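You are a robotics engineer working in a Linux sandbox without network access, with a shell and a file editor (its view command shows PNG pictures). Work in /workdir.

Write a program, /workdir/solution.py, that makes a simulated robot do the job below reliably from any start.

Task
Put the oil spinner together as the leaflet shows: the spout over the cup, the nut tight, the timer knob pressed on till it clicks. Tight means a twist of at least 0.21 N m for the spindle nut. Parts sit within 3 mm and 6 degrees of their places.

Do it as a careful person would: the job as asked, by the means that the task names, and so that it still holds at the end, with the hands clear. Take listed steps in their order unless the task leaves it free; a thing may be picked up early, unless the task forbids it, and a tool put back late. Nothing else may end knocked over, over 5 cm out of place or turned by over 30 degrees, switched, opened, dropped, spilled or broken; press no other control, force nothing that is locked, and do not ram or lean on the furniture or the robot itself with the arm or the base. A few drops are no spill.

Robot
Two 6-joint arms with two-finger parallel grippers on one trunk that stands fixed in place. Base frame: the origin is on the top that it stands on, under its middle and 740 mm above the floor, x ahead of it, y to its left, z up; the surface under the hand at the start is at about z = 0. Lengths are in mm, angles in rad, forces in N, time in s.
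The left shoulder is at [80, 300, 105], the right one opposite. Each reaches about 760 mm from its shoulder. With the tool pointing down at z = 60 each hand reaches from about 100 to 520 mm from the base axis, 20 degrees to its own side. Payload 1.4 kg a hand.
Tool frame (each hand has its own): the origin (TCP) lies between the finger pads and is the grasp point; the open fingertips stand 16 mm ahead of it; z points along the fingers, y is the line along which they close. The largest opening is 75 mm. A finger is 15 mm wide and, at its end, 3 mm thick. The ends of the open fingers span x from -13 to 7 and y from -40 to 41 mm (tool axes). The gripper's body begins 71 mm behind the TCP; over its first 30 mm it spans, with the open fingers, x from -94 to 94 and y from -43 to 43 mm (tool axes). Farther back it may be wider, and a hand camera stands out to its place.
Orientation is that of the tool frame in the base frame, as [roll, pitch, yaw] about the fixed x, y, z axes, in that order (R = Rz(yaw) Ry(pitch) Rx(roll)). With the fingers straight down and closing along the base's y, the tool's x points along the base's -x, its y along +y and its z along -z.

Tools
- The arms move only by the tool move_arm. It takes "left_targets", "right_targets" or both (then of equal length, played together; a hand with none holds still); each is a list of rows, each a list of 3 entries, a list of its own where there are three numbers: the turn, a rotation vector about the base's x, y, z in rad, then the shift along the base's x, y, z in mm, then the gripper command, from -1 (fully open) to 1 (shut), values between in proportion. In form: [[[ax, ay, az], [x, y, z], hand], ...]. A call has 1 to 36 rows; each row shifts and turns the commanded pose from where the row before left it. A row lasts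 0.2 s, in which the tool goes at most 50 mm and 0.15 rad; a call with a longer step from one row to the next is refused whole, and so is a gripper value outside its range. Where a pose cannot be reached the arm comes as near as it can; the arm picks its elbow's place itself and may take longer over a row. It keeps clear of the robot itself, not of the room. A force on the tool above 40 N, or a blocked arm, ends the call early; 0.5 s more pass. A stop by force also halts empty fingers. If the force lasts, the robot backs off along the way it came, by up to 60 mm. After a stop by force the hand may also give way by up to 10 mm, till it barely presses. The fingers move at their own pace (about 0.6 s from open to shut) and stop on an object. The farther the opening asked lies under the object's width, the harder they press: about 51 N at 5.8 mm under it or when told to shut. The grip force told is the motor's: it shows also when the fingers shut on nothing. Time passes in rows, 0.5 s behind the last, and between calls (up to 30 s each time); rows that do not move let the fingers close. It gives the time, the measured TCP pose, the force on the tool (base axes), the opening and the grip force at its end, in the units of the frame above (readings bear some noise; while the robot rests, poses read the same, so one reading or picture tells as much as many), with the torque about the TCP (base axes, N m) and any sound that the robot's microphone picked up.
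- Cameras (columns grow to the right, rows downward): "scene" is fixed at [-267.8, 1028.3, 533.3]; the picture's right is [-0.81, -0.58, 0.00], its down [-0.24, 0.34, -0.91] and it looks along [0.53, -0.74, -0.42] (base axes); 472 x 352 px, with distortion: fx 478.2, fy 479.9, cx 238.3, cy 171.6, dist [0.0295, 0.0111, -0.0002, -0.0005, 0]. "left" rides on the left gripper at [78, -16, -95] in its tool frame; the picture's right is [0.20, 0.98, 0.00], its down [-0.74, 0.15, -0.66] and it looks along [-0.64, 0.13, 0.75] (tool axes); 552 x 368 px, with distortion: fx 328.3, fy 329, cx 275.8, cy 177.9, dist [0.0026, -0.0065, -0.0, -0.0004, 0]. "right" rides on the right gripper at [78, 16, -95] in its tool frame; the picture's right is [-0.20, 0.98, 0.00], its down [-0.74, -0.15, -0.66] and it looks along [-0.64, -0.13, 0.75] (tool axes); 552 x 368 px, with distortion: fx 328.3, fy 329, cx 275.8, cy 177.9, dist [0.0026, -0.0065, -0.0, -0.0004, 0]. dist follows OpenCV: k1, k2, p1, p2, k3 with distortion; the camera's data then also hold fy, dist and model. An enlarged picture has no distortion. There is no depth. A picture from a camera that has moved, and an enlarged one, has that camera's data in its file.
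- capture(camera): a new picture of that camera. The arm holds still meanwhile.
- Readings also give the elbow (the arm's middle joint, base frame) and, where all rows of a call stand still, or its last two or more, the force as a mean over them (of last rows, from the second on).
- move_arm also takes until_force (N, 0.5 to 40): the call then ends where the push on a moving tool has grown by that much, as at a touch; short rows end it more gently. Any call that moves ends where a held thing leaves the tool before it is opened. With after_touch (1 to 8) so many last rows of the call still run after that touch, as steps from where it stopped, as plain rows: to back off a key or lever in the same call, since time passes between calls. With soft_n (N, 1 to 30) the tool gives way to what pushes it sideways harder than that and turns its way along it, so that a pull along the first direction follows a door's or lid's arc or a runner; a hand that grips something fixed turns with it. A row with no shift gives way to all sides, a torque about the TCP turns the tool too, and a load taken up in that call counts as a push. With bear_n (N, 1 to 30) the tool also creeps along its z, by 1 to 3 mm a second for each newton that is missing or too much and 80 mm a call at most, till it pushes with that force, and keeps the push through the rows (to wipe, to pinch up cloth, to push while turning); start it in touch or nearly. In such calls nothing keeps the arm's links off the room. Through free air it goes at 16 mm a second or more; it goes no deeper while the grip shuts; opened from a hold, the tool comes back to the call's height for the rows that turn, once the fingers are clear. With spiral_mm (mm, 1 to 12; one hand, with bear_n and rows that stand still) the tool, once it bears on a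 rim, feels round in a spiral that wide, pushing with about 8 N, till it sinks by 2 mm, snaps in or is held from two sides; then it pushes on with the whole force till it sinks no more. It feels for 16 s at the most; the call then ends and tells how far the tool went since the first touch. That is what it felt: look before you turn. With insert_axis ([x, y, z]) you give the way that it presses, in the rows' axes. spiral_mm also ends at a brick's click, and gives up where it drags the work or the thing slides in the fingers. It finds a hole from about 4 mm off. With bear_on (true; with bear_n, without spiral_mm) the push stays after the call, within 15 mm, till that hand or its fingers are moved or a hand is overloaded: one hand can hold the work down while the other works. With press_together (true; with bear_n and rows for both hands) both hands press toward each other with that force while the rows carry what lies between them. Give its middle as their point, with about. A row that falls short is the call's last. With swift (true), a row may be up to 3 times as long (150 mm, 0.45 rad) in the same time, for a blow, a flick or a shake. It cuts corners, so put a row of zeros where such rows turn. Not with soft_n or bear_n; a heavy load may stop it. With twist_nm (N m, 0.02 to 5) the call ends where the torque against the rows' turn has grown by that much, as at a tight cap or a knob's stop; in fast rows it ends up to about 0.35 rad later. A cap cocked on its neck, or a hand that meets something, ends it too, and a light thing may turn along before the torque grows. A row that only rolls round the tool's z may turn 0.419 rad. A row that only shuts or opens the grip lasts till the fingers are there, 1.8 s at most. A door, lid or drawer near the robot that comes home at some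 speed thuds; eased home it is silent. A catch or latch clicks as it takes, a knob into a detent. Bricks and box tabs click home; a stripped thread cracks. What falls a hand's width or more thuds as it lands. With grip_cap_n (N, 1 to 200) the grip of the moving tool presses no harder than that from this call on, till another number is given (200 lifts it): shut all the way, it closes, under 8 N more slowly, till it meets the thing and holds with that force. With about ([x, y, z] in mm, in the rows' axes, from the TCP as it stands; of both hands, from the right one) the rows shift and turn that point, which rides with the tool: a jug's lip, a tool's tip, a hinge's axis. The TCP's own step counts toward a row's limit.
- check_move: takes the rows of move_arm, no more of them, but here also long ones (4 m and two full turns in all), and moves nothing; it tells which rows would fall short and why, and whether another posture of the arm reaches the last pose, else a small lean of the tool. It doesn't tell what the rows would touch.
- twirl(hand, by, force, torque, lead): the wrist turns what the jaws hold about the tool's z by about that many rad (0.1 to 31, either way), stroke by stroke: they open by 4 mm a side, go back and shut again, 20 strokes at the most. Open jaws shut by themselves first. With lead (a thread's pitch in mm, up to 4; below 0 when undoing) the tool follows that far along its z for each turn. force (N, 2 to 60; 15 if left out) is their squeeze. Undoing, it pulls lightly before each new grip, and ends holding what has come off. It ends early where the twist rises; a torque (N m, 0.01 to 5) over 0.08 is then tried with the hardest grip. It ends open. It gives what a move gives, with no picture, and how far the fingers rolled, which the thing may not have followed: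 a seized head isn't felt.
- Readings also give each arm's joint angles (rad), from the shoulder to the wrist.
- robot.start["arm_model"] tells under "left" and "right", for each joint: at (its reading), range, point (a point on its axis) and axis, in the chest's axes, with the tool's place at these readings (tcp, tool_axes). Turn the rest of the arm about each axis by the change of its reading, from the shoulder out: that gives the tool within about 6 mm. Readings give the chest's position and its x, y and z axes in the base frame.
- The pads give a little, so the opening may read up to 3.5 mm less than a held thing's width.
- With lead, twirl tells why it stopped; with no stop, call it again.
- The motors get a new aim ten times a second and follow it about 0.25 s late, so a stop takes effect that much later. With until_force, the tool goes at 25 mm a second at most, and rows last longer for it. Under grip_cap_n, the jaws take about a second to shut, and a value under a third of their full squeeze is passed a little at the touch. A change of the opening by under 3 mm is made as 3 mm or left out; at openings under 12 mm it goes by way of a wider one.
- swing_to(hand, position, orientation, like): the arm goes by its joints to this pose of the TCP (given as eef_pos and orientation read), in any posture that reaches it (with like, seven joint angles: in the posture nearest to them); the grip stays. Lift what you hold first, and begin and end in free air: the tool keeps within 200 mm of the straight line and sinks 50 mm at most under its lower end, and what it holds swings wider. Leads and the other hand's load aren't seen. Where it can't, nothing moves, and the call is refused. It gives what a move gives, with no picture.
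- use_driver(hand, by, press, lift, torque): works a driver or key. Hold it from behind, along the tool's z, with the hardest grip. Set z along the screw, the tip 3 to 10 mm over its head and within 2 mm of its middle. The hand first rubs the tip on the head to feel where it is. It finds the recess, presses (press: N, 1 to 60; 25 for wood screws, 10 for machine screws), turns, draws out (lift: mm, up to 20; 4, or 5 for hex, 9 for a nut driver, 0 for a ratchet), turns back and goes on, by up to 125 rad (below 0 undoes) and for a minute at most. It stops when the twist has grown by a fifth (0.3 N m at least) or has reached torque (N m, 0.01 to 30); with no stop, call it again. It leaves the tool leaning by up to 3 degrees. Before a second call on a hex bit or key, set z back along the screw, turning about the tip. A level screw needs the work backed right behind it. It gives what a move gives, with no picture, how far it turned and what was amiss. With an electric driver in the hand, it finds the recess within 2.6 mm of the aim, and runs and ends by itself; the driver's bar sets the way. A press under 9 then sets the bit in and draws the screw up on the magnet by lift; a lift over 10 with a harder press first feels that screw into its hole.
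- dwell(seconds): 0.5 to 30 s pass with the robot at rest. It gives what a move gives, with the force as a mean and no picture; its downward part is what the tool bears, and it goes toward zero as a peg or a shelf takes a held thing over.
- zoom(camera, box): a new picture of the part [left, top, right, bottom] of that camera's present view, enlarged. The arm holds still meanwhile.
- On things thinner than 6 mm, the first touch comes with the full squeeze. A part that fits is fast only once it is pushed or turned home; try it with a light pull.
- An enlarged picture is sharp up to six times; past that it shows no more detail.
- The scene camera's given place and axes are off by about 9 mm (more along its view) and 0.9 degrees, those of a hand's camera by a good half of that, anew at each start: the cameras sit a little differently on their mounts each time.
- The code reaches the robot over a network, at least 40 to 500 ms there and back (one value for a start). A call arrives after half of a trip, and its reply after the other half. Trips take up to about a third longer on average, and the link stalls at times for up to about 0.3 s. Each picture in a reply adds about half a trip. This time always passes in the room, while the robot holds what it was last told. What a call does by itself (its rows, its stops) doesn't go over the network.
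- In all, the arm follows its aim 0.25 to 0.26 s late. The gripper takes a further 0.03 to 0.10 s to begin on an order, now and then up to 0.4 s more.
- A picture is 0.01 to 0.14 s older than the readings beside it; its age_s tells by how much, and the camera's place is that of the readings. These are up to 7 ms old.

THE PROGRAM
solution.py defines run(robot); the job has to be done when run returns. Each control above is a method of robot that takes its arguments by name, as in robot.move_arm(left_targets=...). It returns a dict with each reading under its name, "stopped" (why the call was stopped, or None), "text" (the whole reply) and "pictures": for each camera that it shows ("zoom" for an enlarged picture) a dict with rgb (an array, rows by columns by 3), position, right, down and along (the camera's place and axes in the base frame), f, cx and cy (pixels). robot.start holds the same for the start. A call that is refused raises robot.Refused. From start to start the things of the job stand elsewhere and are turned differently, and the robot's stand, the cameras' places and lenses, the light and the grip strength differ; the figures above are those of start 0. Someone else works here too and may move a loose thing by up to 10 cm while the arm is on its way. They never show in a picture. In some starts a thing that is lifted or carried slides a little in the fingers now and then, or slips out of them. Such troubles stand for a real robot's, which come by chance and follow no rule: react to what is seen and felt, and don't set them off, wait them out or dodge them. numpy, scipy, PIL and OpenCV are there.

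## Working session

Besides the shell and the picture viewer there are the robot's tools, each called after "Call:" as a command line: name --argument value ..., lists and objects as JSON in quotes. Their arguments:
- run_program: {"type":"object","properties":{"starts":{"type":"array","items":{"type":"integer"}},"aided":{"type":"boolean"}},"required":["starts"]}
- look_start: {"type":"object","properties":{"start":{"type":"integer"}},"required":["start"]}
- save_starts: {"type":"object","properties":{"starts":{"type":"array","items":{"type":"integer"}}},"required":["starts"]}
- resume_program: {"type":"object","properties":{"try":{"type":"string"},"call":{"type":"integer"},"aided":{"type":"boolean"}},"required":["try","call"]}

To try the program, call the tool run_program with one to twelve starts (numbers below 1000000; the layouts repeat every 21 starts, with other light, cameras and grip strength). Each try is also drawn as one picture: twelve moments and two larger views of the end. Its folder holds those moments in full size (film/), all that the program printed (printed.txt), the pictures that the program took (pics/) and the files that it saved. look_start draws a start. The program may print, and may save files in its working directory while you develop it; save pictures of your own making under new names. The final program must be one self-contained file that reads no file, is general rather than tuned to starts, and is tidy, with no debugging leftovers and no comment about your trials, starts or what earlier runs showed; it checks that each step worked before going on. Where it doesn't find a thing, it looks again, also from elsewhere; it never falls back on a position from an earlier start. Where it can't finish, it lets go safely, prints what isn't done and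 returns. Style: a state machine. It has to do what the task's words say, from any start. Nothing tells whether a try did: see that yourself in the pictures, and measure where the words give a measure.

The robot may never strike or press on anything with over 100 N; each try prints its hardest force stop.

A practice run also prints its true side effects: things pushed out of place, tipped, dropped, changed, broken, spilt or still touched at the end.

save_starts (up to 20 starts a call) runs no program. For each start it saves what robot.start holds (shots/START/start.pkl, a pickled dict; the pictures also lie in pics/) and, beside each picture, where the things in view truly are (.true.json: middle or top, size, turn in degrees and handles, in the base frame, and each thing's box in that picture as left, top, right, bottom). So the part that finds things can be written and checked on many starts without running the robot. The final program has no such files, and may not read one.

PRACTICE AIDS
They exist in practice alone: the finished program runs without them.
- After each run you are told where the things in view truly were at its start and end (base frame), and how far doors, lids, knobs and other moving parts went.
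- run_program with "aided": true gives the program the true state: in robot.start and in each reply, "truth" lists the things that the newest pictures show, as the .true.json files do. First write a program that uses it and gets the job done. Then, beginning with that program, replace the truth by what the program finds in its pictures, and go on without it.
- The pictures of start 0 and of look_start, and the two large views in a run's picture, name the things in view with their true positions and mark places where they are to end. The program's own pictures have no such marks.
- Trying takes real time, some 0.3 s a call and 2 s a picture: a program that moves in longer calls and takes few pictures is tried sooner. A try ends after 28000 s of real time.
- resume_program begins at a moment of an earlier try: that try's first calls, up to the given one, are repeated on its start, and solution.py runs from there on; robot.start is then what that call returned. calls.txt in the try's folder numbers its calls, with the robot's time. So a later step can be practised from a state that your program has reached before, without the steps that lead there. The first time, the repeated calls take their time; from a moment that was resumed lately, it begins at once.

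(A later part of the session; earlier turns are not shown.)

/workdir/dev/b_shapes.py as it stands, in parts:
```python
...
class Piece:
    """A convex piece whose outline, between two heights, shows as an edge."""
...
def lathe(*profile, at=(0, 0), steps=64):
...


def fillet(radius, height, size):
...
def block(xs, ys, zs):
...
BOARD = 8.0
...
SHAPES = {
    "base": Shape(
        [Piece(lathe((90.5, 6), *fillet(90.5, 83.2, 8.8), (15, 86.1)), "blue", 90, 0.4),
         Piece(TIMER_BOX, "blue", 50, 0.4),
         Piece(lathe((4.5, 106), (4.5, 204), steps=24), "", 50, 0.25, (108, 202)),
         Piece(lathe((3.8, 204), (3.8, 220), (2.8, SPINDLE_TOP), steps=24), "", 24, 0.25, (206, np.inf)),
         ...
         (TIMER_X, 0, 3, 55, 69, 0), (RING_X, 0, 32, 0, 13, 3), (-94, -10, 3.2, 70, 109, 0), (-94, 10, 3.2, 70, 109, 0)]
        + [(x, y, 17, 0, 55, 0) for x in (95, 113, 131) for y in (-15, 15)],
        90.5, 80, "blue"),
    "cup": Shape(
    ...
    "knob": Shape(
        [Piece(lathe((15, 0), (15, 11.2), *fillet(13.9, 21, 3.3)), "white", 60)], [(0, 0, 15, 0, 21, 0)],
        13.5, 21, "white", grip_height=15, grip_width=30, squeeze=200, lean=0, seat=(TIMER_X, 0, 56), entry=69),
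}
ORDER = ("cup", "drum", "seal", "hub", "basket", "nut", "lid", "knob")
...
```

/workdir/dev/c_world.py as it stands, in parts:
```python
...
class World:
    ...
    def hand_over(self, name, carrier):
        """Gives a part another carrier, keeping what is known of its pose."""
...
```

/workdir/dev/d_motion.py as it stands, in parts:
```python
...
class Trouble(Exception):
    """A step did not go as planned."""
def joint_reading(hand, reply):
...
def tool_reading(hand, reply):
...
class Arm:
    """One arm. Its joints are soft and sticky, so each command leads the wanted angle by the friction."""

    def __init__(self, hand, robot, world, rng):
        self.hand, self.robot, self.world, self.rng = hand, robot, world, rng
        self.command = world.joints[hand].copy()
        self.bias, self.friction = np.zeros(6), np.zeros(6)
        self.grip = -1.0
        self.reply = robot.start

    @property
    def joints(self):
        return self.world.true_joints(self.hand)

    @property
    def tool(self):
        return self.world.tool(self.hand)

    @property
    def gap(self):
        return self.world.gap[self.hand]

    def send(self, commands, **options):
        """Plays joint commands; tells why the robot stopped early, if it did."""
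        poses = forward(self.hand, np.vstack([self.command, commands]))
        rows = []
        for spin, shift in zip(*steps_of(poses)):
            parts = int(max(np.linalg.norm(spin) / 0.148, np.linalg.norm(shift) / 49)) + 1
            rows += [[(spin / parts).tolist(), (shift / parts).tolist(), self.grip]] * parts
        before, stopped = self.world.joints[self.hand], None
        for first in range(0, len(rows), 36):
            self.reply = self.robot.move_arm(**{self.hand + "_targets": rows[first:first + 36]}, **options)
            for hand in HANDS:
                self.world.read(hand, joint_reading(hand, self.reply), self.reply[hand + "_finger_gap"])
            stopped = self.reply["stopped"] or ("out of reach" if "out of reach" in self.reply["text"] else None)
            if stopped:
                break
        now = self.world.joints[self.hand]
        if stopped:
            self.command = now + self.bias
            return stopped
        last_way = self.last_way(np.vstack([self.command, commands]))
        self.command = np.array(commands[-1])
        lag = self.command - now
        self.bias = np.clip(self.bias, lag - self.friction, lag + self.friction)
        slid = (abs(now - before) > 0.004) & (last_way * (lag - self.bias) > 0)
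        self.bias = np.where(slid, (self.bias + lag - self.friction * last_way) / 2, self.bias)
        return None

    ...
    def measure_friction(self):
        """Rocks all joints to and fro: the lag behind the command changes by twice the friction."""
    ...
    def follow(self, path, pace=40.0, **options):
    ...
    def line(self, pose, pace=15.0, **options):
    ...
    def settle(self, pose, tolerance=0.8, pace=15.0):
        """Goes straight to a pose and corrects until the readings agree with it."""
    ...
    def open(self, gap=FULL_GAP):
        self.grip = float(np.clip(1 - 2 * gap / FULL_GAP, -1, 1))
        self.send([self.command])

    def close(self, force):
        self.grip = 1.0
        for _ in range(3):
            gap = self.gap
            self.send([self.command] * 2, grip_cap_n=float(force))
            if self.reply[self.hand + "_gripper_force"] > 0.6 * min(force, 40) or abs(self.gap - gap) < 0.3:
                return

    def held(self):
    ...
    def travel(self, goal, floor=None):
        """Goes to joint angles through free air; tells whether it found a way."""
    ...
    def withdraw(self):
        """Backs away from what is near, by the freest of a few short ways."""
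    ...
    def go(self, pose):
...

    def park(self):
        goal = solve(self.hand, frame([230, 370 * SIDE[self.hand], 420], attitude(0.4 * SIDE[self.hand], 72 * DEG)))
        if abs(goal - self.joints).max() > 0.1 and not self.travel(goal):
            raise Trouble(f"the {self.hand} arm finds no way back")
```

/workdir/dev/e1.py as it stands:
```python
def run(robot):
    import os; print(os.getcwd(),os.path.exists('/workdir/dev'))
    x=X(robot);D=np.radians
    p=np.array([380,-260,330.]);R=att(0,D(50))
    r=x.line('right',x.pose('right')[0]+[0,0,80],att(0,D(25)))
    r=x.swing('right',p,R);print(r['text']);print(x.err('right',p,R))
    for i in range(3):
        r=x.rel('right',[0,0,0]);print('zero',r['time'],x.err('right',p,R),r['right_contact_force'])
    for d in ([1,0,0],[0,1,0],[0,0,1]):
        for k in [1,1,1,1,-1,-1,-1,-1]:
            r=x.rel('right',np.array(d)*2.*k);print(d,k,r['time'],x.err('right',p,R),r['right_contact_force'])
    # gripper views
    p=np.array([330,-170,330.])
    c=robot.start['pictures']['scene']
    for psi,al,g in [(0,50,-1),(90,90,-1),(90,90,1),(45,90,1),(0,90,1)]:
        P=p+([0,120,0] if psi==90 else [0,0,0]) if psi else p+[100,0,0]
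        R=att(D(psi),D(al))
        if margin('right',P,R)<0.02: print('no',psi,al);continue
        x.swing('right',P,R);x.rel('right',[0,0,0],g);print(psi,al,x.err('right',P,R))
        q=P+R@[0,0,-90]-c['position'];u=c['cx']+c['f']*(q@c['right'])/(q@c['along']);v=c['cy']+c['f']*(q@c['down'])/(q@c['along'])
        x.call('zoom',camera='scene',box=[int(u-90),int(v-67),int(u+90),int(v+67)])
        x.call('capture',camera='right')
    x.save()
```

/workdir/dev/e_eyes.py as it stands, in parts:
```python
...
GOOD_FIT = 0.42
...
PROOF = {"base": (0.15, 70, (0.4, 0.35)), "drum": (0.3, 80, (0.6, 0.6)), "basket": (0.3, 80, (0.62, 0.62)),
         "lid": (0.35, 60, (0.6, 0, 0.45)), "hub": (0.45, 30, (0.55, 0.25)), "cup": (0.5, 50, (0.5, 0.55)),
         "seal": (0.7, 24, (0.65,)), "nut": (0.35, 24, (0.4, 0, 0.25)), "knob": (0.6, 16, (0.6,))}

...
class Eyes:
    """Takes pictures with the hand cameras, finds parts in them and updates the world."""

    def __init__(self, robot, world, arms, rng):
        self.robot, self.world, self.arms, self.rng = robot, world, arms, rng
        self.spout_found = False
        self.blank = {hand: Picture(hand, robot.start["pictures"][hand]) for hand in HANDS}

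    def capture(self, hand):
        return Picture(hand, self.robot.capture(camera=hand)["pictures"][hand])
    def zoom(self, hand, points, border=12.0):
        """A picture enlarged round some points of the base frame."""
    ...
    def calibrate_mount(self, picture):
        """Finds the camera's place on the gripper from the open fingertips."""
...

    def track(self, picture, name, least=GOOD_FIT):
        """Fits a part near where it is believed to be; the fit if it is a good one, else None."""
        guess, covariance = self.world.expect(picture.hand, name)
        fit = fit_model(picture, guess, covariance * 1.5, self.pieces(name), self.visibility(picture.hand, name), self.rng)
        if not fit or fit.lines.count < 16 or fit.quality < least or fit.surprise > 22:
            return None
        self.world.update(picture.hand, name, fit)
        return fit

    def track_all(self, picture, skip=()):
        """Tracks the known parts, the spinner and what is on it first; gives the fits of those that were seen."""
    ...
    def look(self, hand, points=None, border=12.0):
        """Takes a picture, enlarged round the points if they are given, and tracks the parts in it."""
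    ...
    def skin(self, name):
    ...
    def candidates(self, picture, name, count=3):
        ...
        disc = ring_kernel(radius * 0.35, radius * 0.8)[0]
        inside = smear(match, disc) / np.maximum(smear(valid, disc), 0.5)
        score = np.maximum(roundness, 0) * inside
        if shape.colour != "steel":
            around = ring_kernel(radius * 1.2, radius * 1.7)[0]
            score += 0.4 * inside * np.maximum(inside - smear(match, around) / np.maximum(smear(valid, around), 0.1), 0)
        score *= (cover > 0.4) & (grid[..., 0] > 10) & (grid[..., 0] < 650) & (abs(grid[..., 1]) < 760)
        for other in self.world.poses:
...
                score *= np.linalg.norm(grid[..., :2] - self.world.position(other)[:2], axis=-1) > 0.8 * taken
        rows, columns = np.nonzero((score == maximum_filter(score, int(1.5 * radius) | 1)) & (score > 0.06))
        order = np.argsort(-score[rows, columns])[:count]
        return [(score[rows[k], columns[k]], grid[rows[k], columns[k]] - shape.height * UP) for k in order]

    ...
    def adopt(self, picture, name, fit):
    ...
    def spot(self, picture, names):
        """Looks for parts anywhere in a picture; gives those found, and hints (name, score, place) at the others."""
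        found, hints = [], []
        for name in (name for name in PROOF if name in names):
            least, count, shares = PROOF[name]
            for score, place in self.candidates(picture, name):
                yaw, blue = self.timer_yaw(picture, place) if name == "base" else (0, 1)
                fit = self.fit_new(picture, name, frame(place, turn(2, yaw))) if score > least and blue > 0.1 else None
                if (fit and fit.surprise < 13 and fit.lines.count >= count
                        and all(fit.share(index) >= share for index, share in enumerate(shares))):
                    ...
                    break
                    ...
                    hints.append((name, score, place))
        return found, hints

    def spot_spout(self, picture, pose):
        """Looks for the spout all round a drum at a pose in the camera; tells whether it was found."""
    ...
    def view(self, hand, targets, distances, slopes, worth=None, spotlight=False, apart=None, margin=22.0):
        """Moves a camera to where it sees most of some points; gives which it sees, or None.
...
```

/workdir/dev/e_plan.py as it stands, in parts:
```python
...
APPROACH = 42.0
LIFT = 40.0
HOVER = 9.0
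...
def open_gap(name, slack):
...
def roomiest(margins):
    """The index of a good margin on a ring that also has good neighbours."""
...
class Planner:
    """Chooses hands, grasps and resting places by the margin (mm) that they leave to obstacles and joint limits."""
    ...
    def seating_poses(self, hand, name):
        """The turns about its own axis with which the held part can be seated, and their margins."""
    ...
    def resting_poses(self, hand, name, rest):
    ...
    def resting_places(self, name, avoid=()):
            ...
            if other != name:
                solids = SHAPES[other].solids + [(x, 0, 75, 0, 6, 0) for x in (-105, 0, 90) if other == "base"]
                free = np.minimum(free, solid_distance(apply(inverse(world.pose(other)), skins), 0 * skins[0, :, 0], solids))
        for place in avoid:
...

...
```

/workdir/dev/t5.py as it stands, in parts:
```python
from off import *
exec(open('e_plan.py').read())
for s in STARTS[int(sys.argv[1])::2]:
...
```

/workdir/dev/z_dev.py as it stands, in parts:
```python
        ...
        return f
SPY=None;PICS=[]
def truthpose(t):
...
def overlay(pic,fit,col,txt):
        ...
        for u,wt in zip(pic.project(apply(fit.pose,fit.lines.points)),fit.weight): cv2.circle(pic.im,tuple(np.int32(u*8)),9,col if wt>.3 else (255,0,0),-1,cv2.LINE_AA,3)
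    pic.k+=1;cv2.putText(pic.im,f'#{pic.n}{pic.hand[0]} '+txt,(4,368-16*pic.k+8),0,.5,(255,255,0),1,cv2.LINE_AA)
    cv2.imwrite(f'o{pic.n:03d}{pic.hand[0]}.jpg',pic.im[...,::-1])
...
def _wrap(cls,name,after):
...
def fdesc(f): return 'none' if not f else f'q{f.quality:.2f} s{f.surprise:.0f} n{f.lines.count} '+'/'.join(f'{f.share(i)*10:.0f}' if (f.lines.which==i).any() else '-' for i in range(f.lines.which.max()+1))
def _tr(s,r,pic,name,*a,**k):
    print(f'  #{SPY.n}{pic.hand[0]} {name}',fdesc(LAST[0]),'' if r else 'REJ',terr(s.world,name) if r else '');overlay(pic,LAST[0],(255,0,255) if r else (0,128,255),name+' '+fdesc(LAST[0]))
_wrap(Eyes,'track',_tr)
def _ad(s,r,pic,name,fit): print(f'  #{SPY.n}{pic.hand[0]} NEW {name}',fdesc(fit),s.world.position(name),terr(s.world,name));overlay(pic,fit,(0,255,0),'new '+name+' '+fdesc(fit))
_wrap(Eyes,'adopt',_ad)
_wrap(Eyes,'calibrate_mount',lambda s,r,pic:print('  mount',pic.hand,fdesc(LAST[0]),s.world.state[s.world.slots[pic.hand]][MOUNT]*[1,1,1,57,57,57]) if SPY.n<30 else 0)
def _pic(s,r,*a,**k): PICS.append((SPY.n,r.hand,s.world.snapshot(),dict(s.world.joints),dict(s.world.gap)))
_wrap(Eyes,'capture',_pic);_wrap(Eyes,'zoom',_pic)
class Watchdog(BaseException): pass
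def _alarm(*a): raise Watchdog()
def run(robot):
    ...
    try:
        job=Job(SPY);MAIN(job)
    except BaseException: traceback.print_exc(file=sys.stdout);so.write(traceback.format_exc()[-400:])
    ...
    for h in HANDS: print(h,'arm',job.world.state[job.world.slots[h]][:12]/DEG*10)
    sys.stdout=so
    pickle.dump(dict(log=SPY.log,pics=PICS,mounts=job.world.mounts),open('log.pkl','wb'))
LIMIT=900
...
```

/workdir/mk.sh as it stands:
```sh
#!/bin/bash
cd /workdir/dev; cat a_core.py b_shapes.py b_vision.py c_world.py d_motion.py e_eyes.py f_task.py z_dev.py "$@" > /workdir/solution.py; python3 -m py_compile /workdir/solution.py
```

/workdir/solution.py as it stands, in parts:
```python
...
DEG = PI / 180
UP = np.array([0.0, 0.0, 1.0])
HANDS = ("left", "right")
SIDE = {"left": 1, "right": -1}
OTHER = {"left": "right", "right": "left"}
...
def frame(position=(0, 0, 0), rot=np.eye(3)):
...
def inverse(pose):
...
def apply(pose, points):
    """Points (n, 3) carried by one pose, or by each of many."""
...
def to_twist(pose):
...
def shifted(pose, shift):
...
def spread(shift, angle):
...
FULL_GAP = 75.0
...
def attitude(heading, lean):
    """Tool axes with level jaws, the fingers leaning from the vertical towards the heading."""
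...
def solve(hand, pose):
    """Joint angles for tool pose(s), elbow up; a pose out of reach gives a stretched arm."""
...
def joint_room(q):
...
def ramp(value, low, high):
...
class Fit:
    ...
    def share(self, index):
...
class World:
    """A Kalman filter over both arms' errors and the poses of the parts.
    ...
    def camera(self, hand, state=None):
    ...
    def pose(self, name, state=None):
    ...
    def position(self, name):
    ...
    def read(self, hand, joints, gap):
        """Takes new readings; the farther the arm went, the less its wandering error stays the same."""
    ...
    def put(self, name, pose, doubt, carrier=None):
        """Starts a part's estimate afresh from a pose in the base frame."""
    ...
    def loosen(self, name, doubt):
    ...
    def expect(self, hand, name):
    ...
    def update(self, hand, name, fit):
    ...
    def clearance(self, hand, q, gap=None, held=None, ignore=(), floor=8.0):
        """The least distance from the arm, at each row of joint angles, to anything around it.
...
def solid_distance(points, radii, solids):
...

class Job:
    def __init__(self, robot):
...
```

View /workdir/m1.png

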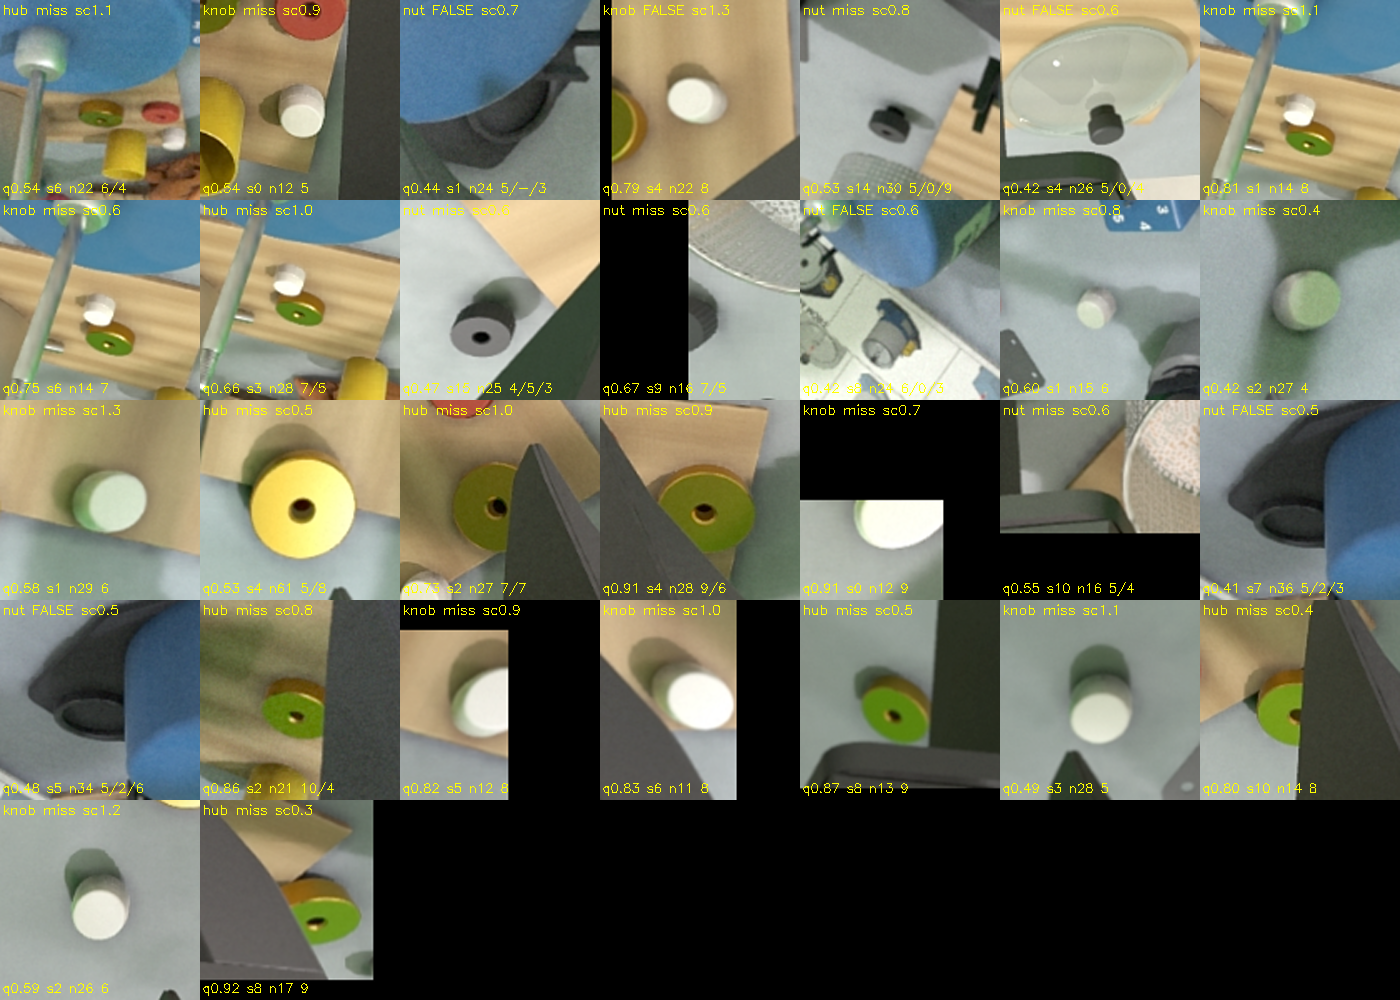

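```bash
cd /workdir/dev; python3 - <<'E'
s=open('b_shapes.py').read()
s=s.replace('''[Piece(lathe((15, 0), (15, 11.2), *fillet(13.9, 21, 3.3)), "white", 60)], [(0, 0, 15, 0, 21, 0)],
        13.5,''','''[Piece(lathe((15, 0), (15, 11.2), *fillet(13.9, 21, 3.3)), "white", 60),
         Piece(lathe((12.9, 20)), "white", 30, 0.7)], [(0, 0, 15, 0, 21, 0)],
        13.5,''')
s=s.replace('''        + [(x, y, 17, 0, 55, 0) for x in (95, 113, 131) for y in (-15, 15)],''','''        + [(x, y, 17, 0, 55, 0) for x in (95, 113, 131) for y in (-15, 15)]
        + [(x, 0, radius, 0, 5, 0) for x, radius in ((-120, 58), (0, 105), (105, 55))],''')
open('b_shapes.py','w').write(s)
s=open('e_plan.py').read()
s=s.replace('''                solids = SHAPES[other].solids + [(x, 0, 75, 0, 6, 0) for x in (-105, 0, 90) if other == "base"]
                free = np.minimum(free, solid_distance(apply(inverse(world.pose(other)), skins), 0 * skins[0, :, 0], solids))''','''                local = apply(inverse(world.pose(other)), skins)
                free = np.minimum(free, solid_distance(local, np.zeros(len(shape.skin)), SHAPES[other].solids))''')
open('e_plan.py','w').write(s)
s=open('e_eyes.py').read()
s=s.replace('"hub": (0.45, 30, (0.55, 0.25))','"hub": (0.4, 26, (0.5, 0.3))').replace('"knob": (0.6, 16, (0.6,))','"knob": (0.6, 28, (0.4, 0.45))').replace('"nut": (0.35, 24, (0.4, 0, 0.25))','"nut": (0.35, 22, (0.35, 0, 0.25))').replace("fit.surprise < 13","fit.surprise < 17")
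s=s.replace('''        self.spout_found = False
''','''        self.spout_found = False
        self.evidence = dict.fromkeys(SHAPES, 0.0)
''')
s=s.replace('''        if not fit or fit.lines.count < 16 or fit.quality < least or fit.surprise > 22:
            return None
        self.world.update(picture.hand, name, fit)
        return fit
''','''        if not fit or fit.lines.count < 16:
            return None
        if fit.quality < GOOD_FIT or fit.surprise > 24:
            if self.world.carrier[name] is None and fit.lines.count >= 1.3 * PROOF[name][1]:
                self.evidence[name] *= 0.3 if self.evidence[name] < 1 else 0.7
            return None
        self.world.update(picture.hand, name, fit)
        self.evidence[name] = min(self.evidence[name] + fit.quality * min(fit.lines.count / PROOF[name][1], 1), 2.5)
        return fit

    def sure(self, name):
        return self.evidence[name] >= 1
''').replace("def track(self, picture, name, least=GOOD_FIT):","def track(self, picture, name):")
s=s.replace('''            if name not in (other, "base") and self.world.carrier[other] not in HANDS:
                taken = SHAPES[other].footprint + shape.radius
                score *= np.linalg.norm(grid[..., :2] - self.world.position(other)[:2], axis=-1) > 0.8 * taken
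''','''            if name not in (other, "base") and self.world.carrier[other] is None and self.evidence[other] > 0.4:
                for x, y, taken, *_ in SHAPES[other].solids:
                    middle = apply(self.world.pose(other), [[x, y, 0]])[0]
                    score *= np.linalg.norm(grid[..., :2] - middle[:2], axis=-1) > 0.8 * (taken + shape.radius) - 10
''')
s=s.replace('''        """Looks for parts anywhere in a picture; gives those found, and hints (name, score, place) at the others."""
        found, hints = [], []''','''        """Looks for parts anywhere in a picture; gives (name, score, place) for what deserves another look."""
        hints = []''')
s=s.replace('''                if (fit and fit.surprise < 17 and fit.lines.count >= count
                        and all(fit.share(index) >= share for index, share in enumerate(shares))):
                    self.adopt(picture, name, fit)
                    found.append(name)
                    break''','''                evidence = min(fit.quality * np.sqrt(score), 0.8) if fit else 0
                if (evidence > self.evidence[name] and fit.surprise < 17 and fit.lines.count >= count
                        and all(fit.share(index) >= share for index, share in enumerate(shares))):
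                    self.adopt(picture, name, fit)
                    self.evidence[name] = evidence
                    hints.append((name, 2.0, self.world.position(name)))
                    break''').replace("        return found, hints\n","        return hints\n")
s+='''
    def search(self, names, cells, worth, pictures):
        """Looks over the table, the likelier cells first, until each of some parts has been seen twice."""
        world, hand, hinted = self.world, None, []
        for _ in range(pictures):
            missing = [name for name in names if not self.sure(name)]
            if not missing:
                break
            split = world.position("base")[1] / 2 if "base" in world.poses else 0.0
            weights = np.array([worth * [not self.sure(name) for name in SHAPES]])[0].sum(1)
            shares = {side: weights * ramp(SIDE[side] * (cells[:, 1] - split), -90, 60) + 1e-9 for side in HANDS}
            last, hand = hand, max(HANDS, key=lambda side: shares[side].sum() * (2.2 if side == hand else 1))
            if hand != last:
                self.arms[OTHER[hand]].park()
            few = np.argsort(-shares[hand])[:160]
            far = (350, 500) if "base" in missing else (250, 400)
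            sees = self.view(hand, cells[few], far, (45, 90), shares[hand][few], spotlight=True)
            if sees is None:
                worth[few[:40]] *= 0.5
                continue
            worth[few[sees]] *= 0.12
            picture = self.capture(hand)
            self.calibrate_mount(picture)
            self.track_all(picture)
            for name, score, place in self.spot(picture, [name for name in missing if not self.sure(name)]):
                if score >= 2 or not any(other == name and np.linalg.norm(place - seen) < 45 for other, seen in hinted):
                    hinted.append((name, place))
                    shape = SHAPES[name]
                    ring = place + lathe((shape.footprint + 22, shape.height + 5), (shape.footprint + 22, 10), steps=6)
                    cells = np.vstack([cells, ring])
                    worth = np.vstack([worth, np.outer(np.full(len(ring), score), [other == name for other in SHAPES])])
        return all(self.sure(name) for name in names)

    def find(self, names, pictures):
        """Searches the whole table; round the spinner and near a part's last known place first."""
        world = self.world
        cells = block(np.arange(50, 580, 35), np.arange(-700, 701, 35), [45 if "base" in names else 15])
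        worth = np.zeros((len(cells), len(SHAPES)))
        for index, name in enumerate(SHAPES):
            if name == "base":
                worth[:, index] = np.exp(-0.5 * ((cells[:, :2] - [320, 0]) ** 2 / np.array([110, 190]) ** 2).sum(1))
            elif "base" in world.poses:
                away = np.linalg.norm((cells - world.position("base"))[:, :2] * [0.6, 1], axis=1)
                worth[:, index] = np.exp(-0.5 * ((away - 320) / 150) ** 2) * (away > 100) * 0.25
            if name in world.poses:
                near = np.linalg.norm((cells - world.position(name))[:, :2], axis=1)
                worth[:, index] = 0.1 * worth[:, index] + np.exp(-0.5 * (near / 70) ** 2)
        return self.search(names, cells, worth * [name in names for name in SHAPES], pictures)

    def find_spout(self):
        """Looks round the drum's foot until its spout has been seen."""
        world, worth = self.world, np.ones(36)
        for _ in range(7):
            if self.spout_found:
                break
            middle = world.position("drum")
            points = middle + lathe((108, 17), steps=36)
            hand = HANDS[int(worth @ points[:, 1] / worth.sum() + self.rng.normal(0, 60) < 110)]
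            self.arms[OTHER[hand]].park()
            sees = self.view(hand, points, (230, 380), (22, 70), worth, spotlight=True)
            if sees is not None:
                worth[sees] *= 0.1
                picture = self.zoom(hand, np.vstack([self.skin("drum"), points[sees]]), 20)
                fit = self.track_all(picture).get("drum")
                if fit:
                    self.spot_spout(picture, fit.pose)
        return self.spout_found
'''
s=s.replace("weights = np.array([worth * [not self.sure(name) for name in SHAPES]])[0].sum(1)","weights = worth @ [name in missing for name in SHAPES]")
open('e_eyes.py','w').write(s)
E
cat > f_task.py <<'E'


# ---------------------------------------------------------------- the job

class Job:
    """The state machine: each state is a method that gives the next one, or None at the end."""

    def __init__(self, robot):
        self.robot, self.rng = robot, np.random.default_rng(1)
        start = robot.start
        mounts = {}
        for hand in HANDS:
            shot = start["pictures"][hand]
            axes = Rotation.from_matrix(np.column_stack([shot["right"], shot["down"], shot["along"]])).as_matrix()
            mounts[hand] = inverse(tool_reading(hand, start)) @ frame(shot["position"], axes)
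        self.world = World(mounts)
        for hand in HANDS:
            self.world.read(hand, joint_reading(hand, start), start[hand + "_finger_gap"])
        self.arms = {hand: Arm(hand, robot, self.world, self.rng) for hand in HANDS}
        self.eyes = Eyes(robot, self.world, self.arms, self.rng)
        self.planner = Planner(self.world)
        self.to_do = list(ORDER)
        self.troubles = dict.fromkeys(SHAPES, 0)
        self.shunned = {name: [] for name in SHAPES}
        self.part, self.plan, self.goal = "base", None, None
        self.knob_ready = False

    @property
    def arm(self):
        return self.arms[self.plan.hand]

    def run(self):
        state = self.prepare
        for _ in range(250):
            try:
                state = state()
            except (Trouble, self.robot.Refused) as trouble:
                print(f"{self.part}: {trouble}")
                self.troubles[self.part] += 1
                state = self.recover if self.troubles[self.part] < MOST_TROUBLES else None
            if state is None:
                break
        self.finish()

    # ---- states

    def prepare(self):
        """Lifts both hands straight up out of whatever stands near them, and feels their friction."""
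        for hand, arm in self.arms.items():
            self.eyes.calibrate_mount(self.eyes.blank[hand])
            tool = arm.tool
            heading = np.arctan2(-tool[0, 1], tool[1, 1])
            way = ((max(tool[2, 3], 145), 6), (180, 14), (230, 27), (280, 38), (330, 50))
            arm.follow(solve(hand, np.array([frame([*tool[:2, 3], z], attitude(heading, lean * DEG))
                                             for z, lean in way])), 25)
            arm.measure_friction()
        return self.find_spinner

    def find_spinner(self):
        """Finds the spinner and shows it to both cameras from several sides, which calibrates the arms."""
        eyes = self.eyes
        if not eyes.find(["base"], 10):
            raise Trouble("it is not to be seen")
        self.world.unexplored = SHAPES["drum"].height + 12
        for hand in sorted(HANDS, key=lambda hand: self.arms[hand].parked):
            self.arms[OTHER[hand]].park()
            apart = None
            for slopes in ((25, 50), (45, 85)):
                if eyes.view(hand, eyes.skin("base")[::5], (270, 420), slopes, apart=apart) is not None:
                    apart = self.world.camera(hand)[:3, 2]
                    picture = eyes.capture(hand)
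                    eyes.calibrate_mount(picture)
                    eyes.track_all(picture)
        return self.survey

    def survey(self):
        if self.eyes.find(self.to_do, 24):
            self.world.unexplored = 55.0
        return self.choose

    def choose(self):
        """Picks the next part, makes sure where it lies, and plans its way."""
        if not self.to_do:
            return None
        self.part = self.to_do[0]
        if self.part == "drum" and not self.knob_ready:
            # Beside the drum the knob may need a steeper grip than the table allows, so it waits on the timer box.
            plan = self.planner.plan("knob") if self.eyes.sure("knob") and self.troubles["knob"] < 3 else None
            self.knob_ready = plan is None or plan.rest is None
            self.part = "drum" if self.knob_ready else "knob"
        name, eyes = self.part, self.eyes
        if not eyes.find([name], 12):
            raise Trouble("it is not to be seen")
        if name == "drum" and not eyes.find_spout():
            raise Trouble("its spout is not to be seen")
        self.make_plan()
        before = self.world.pose(name)
        self.arms[OTHER[self.plan.hand]].park()
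        self.arm.open()
        size = SHAPES[name].footprint
        if eyes.view(self.plan.hand, eyes.skin(name), (170 + size, 280 + 1.5 * size), (40, 85)) is not None:
            if name not in eyes.look(self.plan.hand):
                self.lose("it is no longer where it lay")
        if np.linalg.norm(to_twist(inverse(before) @ self.world.pose(name)) * [1, 1, 1, 60, 60, 0]) > 5:
            self.make_plan()
            self.arms[OTHER[self.plan.hand]].park()
        return self.fetch

    def fetch(self):
        """Closes in on the part under the camera's eye, grips it and lifts it."""
        name, arm, world, shape = self.part, self.arm, self.world, SHAPES[self.part]
        arm.open(open_gap(name, 16))
        arm.go(world.pose(name) @ self.plan.grasp @ frame(-APPROACH * UP))
        for back in (APPROACH, 14, 0):
            if back < APPROACH:
                arm.settle(world.pose(name) @ self.plan.grasp @ frame(-back * UP), 1.5)
            if name not in self.eyes.look(arm.hand) and back:
                self.lose("it is no longer where it lay")
        arm.settle(world.pose(name) @ self.plan.grasp, 0.9)
        arm.close(shape.squeeze)
        world.hand_over(name, arm.hand)
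        world.loosen(name, spread(2, 3))
        self.check_grip()
        arm.line(shifted(arm.tool, LIFT * UP), 10)
        self.check_grip()
        if name not in self.eyes.look(arm.hand):
            world.loosen(name, spread(5, 8))
            self.eyes.look(arm.hand)
        return self.carry if self.plan.rest is None else self.set_down

    def set_down(self):
        """Puts the part on a resting place, from where it can be taken in a better way."""
        name, arm, world = self.part, self.arm, self.world
        rest = self.plan.rest
        on_spinner = rest[2, 3] > 2 * BOARD
        poses, margins = self.planner.resting_poses(arm.hand, name, rest)
        if margins.max() <= 0:
            raise Trouble("the arm cannot set it down there")
        self.goal = inverse(world.pose("base")) @ poses[roomiest(margins)]
        arm.go(self.tool_for(LIFT))
        self.check_grip()
        if on_spinner:
            self.observe(LIFT / 2)
            self.align(LIFT / 2, 1.2)
        else:
            self.eyes.look(arm.hand)
        arm.settle(self.tool_for(3 if on_spinner else 9), 1.2)
        self.touch_down(5 if on_spinner else 18)
        self.release(None, 16)
        world.loosen(name, spread(2, 1))
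        return self.choose

    def carry(self):
        """Brings the part over its seat and lines it up there."""
        name, arm, world, shape = self.part, self.arm, self.world, SHAPES[self.part]
        poses, margins = self.planner.seating_poses(arm.hand, name)
        if margins.max() <= 0:
            raise Trouble("it cannot be seated as it is held")
        self.goal = poses[roomiest(margins)]
        hover = shape.entry - shape.seat[2] + HOVER
        outward = world.pose("base")[:3, 0] * np.sign(shape.seat[0])
        standoffs = np.array([shifted(self.tool_for(hover + up), out * outward) for up in (0, 8, 20) for out in (0, 15)])
        joints = solve(arm.hand, standoffs)
        free = np.minimum(world.clearance(arm.hand, joints, held=arm.held()), 500 * joint_room(joints))
        arm.go(standoffs[free.argmax()])
        self.check_grip()
        world.loosen(name, spread(1, 1.5))
        self.eyes.look(arm.hand)
        self.observe(hover)
        self.align(hover, 0.7)
        return self.lower

    def lower(self):
        name, arm, shape = self.part, self.arm, SHAPES[self.part]
        hover = shape.entry - shape.seat[2] + HOVER
        if name == "drum":
            self.descend(32)
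            self.align(32, 0.8)
        elif hover > 40:
            self.descend(hover - HOVER - 12)
            self.watch()
        rises = np.arange(0, shape.fall + 1)
        joints = solve(arm.hand, np.array([self.tool_for(rise) for rise in rises]))
        free = self.world.clearance(arm.hand, joints, open_gap(name, 8), ignore=["base"])
        rise = rises[np.argmax(np.append(free[:-1] > 5, True))]
        if rise:
            self.descend(rise)
        else:
            self.descend(8)
            self.touch_down(12)
        self.watch()
        if name == "nut":
            return self.screw
        if name == "knob":
            return self.press
        self.release("base", 8 if shape.fall else 14, hover)
        return self.check

    def screw(self):
        return None

    def press(self):
        return None

    def check(self):
        """Makes sure that the part sits in its place."""
        name, world, eyes = self.part, self.world, self.eyes
        shape = SHAPES[name]
        seat = world.pose("base") @ frame(shape.seat, self.goal[:3, :3])
        world.put(name, seat, spread([2, 2, 4], 2.5), "base")
        for hand in (OTHER[self.plan.hand], self.plan.hand, OTHER[self.plan.hand]):
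            top = apply(seat, lathe((shape.radius, shape.height + 2), steps=12))
            self.arms[OTHER[hand]].park()
            if eyes.view(hand, top, (200 + shape.radius, 340 + shape.radius), (35, 80)) is not None:
                if name in eyes.look(hand, top, 60):
                    break
        else:
            raise Trouble("it is not to be seen in its place")
        miss = to_twist(inverse(inverse(world.pose("base")) @ seat) @ world.poses[name])
        print("CHECK", name, miss * [1, 1, 1, 57, 57, 57])
        self.to_do.remove(name)
        return self.choose

    def recover(self):
        return None

    def finish(self):
        for arm in self.arms.values():
            arm.open()
            arm.withdraw()
            arm.park()
        print("Not done: " + ", ".join(self.to_do) if self.to_do else "The oil spinner is put together.")

    # ---- steps within states

    def make_plan(self):
        self.plan = self.planner.plan(self.part, shunned=self.shunned[self.part])
        if self.plan is None:
            raise Trouble("no arm can bring it to its place")

    def lose(self, why):
        self.eyes.evidence[self.part] = 0.0
        raise Trouble(why)

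    def check_grip(self):
        shape = SHAPES[self.part]
        print("gap", self.arm.gap, self.arm.reply[self.arm.hand + "_gripper_force"])
        if self.part != "drum" and abs(self.arm.gap - shape.grip_width + 1.5) > 6:
            self.lose("it is not in the fingers")

    def tool_for(self, rise):
        """The tool's pose that holds the part at some height over its goal."""
        return self.world.pose("base") @ shifted(self.goal, rise * UP) @ inverse(self.world.poses[self.part])

    def miss(self, rise):
        """How far the part is from that pose, as a twist in the spinner's axes."""
        now, wanted = inverse(self.world.pose("base")) @ self.world.pose(self.part), shifted(self.goal, rise * UP)
        return np.concatenate([now[:3, 3] - wanted[:3, 3], Rotation.from_matrix(now[:3, :3] @ wanted[:3, :3].T).as_rotvec()])

    def work_points(self):
        """Points on the part and on what it is about to meet."""
        shape, base = SHAPES[self.part], self.world.pose("base")
        entry = apply(base @ self.goal, lathe((6, shape.entry - shape.seat[2] - 2), steps=12))
        return np.vstack([self.eyes.skin(self.part)[::2], apply(base @ self.goal, shape.skin[::4]), entry])

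    def observe(self, rise, apart=None):
        """Sends the free hand to watch the work from the side."""
        size = SHAPES[self.part].footprint
        if apart is None:
            apart = self.world.position(self.part) - self.world.camera(self.plan.hand)[:3, 3]
        self.eyes.view(OTHER[self.plan.hand], self.work_points(), (190 + 1.5 * size, 330 + 1.5 * size), (5, 45),
                       apart=apart / np.linalg.norm(apart), margin=30)
        self.watch()

    def watch(self):
        """Looks at the work with both cameras; tells whether the part was seen."""
        seen = self.eyes.look(OTHER[self.plan.hand], self.work_points(), 25)
        return self.part in {**seen, **self.eyes.look(self.plan.hand)}

    def align(self, rise, tolerance):
        """Corrects the held part's pose until the cameras show it straight over its goal."""
        for attempt in range(6):
            self.arm.settle(self.tool_for(rise), 0.7 * tolerance, 12)
            if not self.watch():
                self.world.loosen(self.part, spread(3, 4))
                continue
            miss = self.miss(rise)
            doubt = np.sqrt(np.linalg.eigvalsh(self.world.expect("base", self.part)[1][:2, :2]).max())
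            print("align", miss * [1, 1, 1, 57, 57, 57], f"doubt {doubt:.2f}")
            if doubt > 0.7 and attempt in (0, 2):
                self.observe(rise, self.world.camera(OTHER[self.plan.hand])[:3, 2])
            elif (np.linalg.norm(miss[:2]) < tolerance * (1 + attempt / 5)
                  and np.linalg.norm(miss[3:6 if self.part == "drum" else 5]) < (1.4 + attempt / 4) * tolerance * DEG):
                return
        raise Trouble("it does not line up")

    def descend(self, rise):
        self.arm.line(self.tool_for(rise), 7)
        lag = self.miss(rise)[2]
        print("descend", rise, self.miss(rise) * [1, 1, 1, 57, 57, 57], np.array(self.arm.reply[self.arm.hand + "_contact_force"]))
        if lag > 5:
            raise Trouble("it does not go down")

    def touch_down(self, depth):
        """Lowers the hand in small steps until what it holds is borne from below, by depth at most."""
        arm, start = self.arm, self.arm.tool
        for step in np.arange(2.5, depth + 2.4, 2.5):
            arm.line(shifted(start, -step * UP), 5)
            lag = arm.tool[2, 3] - start[2, 3] + step
            print("touch", step, f"lag {lag:.1f}", self.miss(0) * [1, 1, 1, 57, 57, 57], np.array(self.arm.reply[self.arm.hand + "_contact_force"]))
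            if lag > 2.5:
                return True
        return False

    def release(self, carrier, slack, rise=None):
        name, arm = self.part, self.arm
        above = None if rise is None else self.tool_for(min(rise, 60) if name == "drum" else rise)
        arm.open(open_gap(name, slack))
        self.world.hand_over(name, carrier)
        if above is not None:
            arm.line(above, 12)
        arm.withdraw()
E
python3 - <<'E'
s=open('d_motion.py').read()
a=s.index('    def park(self):')
s=s[:a]+'''    @property
    def parked(self):
        return abs(self.home - self.joints).max() < 0.1

    def park(self):
        if not self.parked and not self.travel(self.home):
            self.withdraw()
            if not self.travel(self.home):
                raise Trouble(f"the {self.hand} arm finds no way back")
'''
s=s.replace("        self.reply = robot.start\n","        self.reply = robot.start\n        self.home = solve(hand, frame([230, 370 * SIDE[hand], 420], attitude(0.4 * SIDE[hand], 72 * DEG)))\n")
s=s.replace('''        self.grip = float(np.clip(1 - 2 * gap / FULL_GAP, -1, 1))
        self.send([self.command])
''','''        grip = float(np.clip(1 - 2 * gap / FULL_GAP, -1, 1))
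        if grip != self.grip:
            self.grip = grip
            self.send([self.command])
''')
open('d_motion.py','w').write(s)
s=open('f_task.py').read()
s=s.replace("class Job:","MOST_TROUBLES = 7\n\n\nclass Job:")
open('f_task.py','w').write(s)
s=open('z_dev.py').read()
s=s.replace('''def _tr(s,r,pic,name,*a,**k):
''','''def _tr(s,r,pic,name,*a,**k):
    if not LAST[0] or LAST[0].lines.count<16: return overlay(pic,None,0,'')
    if r and s.world.carrier[name] is None and name not in('base',JOB[0].part): return overlay(pic,LAST[0],(255,0,255),'')
''').replace("pic.k+=1;cv2","pic.k+=bool(txt) or pic.k==0;cv2").replace("SPY=None;","SPY=None;JOB=[None];").replace("job=Job(SPY);","job=JOB[0]=Job(SPY);")
s=s.replace(" if SPY.n<30 else 0)"," if SPY.n<12 else 0)")
s=s.replace("class Watchdog(",'''def _state(name):
    f=getattr(Job,name)
    def g(self):
        p=self.plan;print(f'== {name} {self.part} #{SPY.n} t{SPY.t:.0f}'+(f' {p.hand} lean {np.arctan2(-p.grasp[2,0],-p.grasp[2,2])/DEG:.0f} m{p.margin:.0f} rest {None if p.rest is None else p.rest[:3,3]}' if name=='fetch' else ''));return f(self)
    setattr(Job,name,g)
for _n in 'find_spinner survey choose fetch set_down carry lower screw press check recover finish'.split(): _state(_n)
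_wrap(Eyes,'spot_spout',lambda s,r,*a:print('  spout',r))
class Watchdog(''')
s=s.replace("    sys.stdout=so\n","    sys.stdout=so;print('left to do',job.to_do,{k:v for k,v in job.troubles.items() if v})\n")
open('z_dev.py','w').write(s)
E
sed -i 's/e_eyes.py f_task.py/e_eyes.py e_plan.py f_task.py/' ../mk.sh; echo "LIMIT=900" > x.py; cd ..; ./mk.sh x.py; python3 -m pyflakes solution.py 2>/dev/null | head
```

```text
(no output)
```

Call:
run_program --starts '[2,8]' --aided true

```text
start 2: the program ran to its end; ended at 111 s after 44 calls; force stops 0; side effects: none; picture: runs/012_start2/film.png
truly, at the start (base frame, mm): spinner motor base middle [291.0, 181.0, 111.0], turned -169.0 degrees; steel drum middle [440.0, 489.0, 72.0], turned -90.0 degrees; perforated basket middle [233.0, -137.0, 43.0], turned 143.0 degrees; brass hub middle [254.0, 492.0, 16.0], turned 89.0 degrees; oil cup middle [239.0, 607.0, 36.0], turned -59.0 degrees; clear lid middle [492.0, -259.0, 38.0], turned -162.0 degrees; spindle nut middle [208.0, -273.0, 20.0], turned 0.0 degrees; timer knob middle [170.0, 481.0, 11.0], turned 89.0 degrees; basket board middle [373.0, -184.0, 4.0], turned -91.0 degrees; drum board middle [370.0, 500.0, 4.0], turned -90.0 degrees; leaflet middle [645.0, 180.0, 133.0], turned -90.0 degrees; bamboo cane middle [455.0, -224.0, -310.0], turned 0.0 degrees; bamboo cane middle [455.0, -190.0, -310.0], turned 0.0 degrees
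truly, at the end (base frame, mm): spinner motor base middle [291.0, 181.0, 111.0], turned -169.0 degrees; steel drum middle [440.0, 489.0, 72.0], turned -90.0 degrees; perforated basket middle [233.0, -137.0, 43.0], turned 143.0 degrees; brass hub middle [254.0, 492.0, 16.0], turned 89.0 degrees; oil cup middle [321.0, 569.0, 36.0], turned -65.0 degrees; clear lid middle [492.0, -259.0, 38.0], turned -162.0 degrees; spindle nut middle [208.0, -273.0, 20.0], turned 0.0 degrees; timer knob middle [170.0, 481.0, 11.0], turned 89.0 degrees
real 95s (robot 80) cpu 15 calls 44 pics 15
left to do ['cup', 'drum', 'seal', 'hub', 'basket', 'nut', 'lid', 'knob'] {'cup': 1}

start 8: the program ran to its end; ended at 200 s after 108 calls; force stops 0; side effects: none; picture: runs/012_start8/film.png
truly, at the start (base frame, mm): spinner motor base middle [370.0, 180.0, 111.0], turned -90.0 degrees; steel drum middle [437.0, 496.0, 72.0], turned -89.0 degrees; perforated basket middle [195.0, -94.0, 43.0], turned -5.0 degrees; rubber seal middle [213.0, 376.0, 14.0], turned -179.0 degrees; brass hub middle [98.0, 444.0, 8.0], turned 110.0 degrees; oil cup middle [217.0, 600.0, 36.0], turned -136.0 degrees; clear lid middle [489.0, -181.0, 38.0], turned 177.0 degrees; spindle nut middle [193.0, -219.0, 20.0], turned 117.0 degrees; timer knob middle [217.0, 487.0, 19.0], turned 134.0 degrees; basket board middle [325.0, -166.0, 4.0], turned -91.0 degrees; drum board middle [367.0, 506.0, 4.0], turned -89.0 degrees; leaflet middle [645.0, 180.0, 133.0], turned -90.0 degrees
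truly, at the end (base frame, mm): spinner motor base middle [292.0, 173.0, 111.0], turned -92.0 degrees; steel drum middle [444.0, 494.0, 72.0], turned -87.0 degrees; perforated basket middle [195.0, -94.0, 43.0], turned -5.0 degrees; rubber seal middle [213.0, 376.0, 14.0], turned -179.0 degrees; brass hub middle [98.0, 444.0, 8.0], turned 110.0 degrees; oil cup middle [390.0, 313.0, 28.0], turned 94.0 degrees; clear lid middle [489.0, -181.0, 38.0], turned 177.0 degrees; spindle nut middle [193.0, -219.0, 20.0], turned 117.0 degrees; timer knob middle [217.0, 487.0, 19.0], turned 134.0 degrees; drum board middle [367.0, 506.0, 4.0], turned -89.0 degrees; leaflet middle [645.0, 180.0, 133.0], turned -90.0 degrees; basket board middle [325.0, -166.0, 4.0], turned -91.0 degrees
                                                                                                                                                                       ~^^^^^^
  File "solution.py", line 1769, in finish
    arm.park()
    ~~~~~~~~^^
  File "solution.py", line 1026, in park
    raise Trouble(f"the {self.hand} arm finds no way back")
<run_path>.Trouble: the left arm finds no way back
real 172s (robot 150) cpu 23 calls 108 pics 39
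left to do ['cup', 'drum', 'seal', 'hub', 'basket', 'nut', 'lid', 'knob'] {'cup': 1}
```

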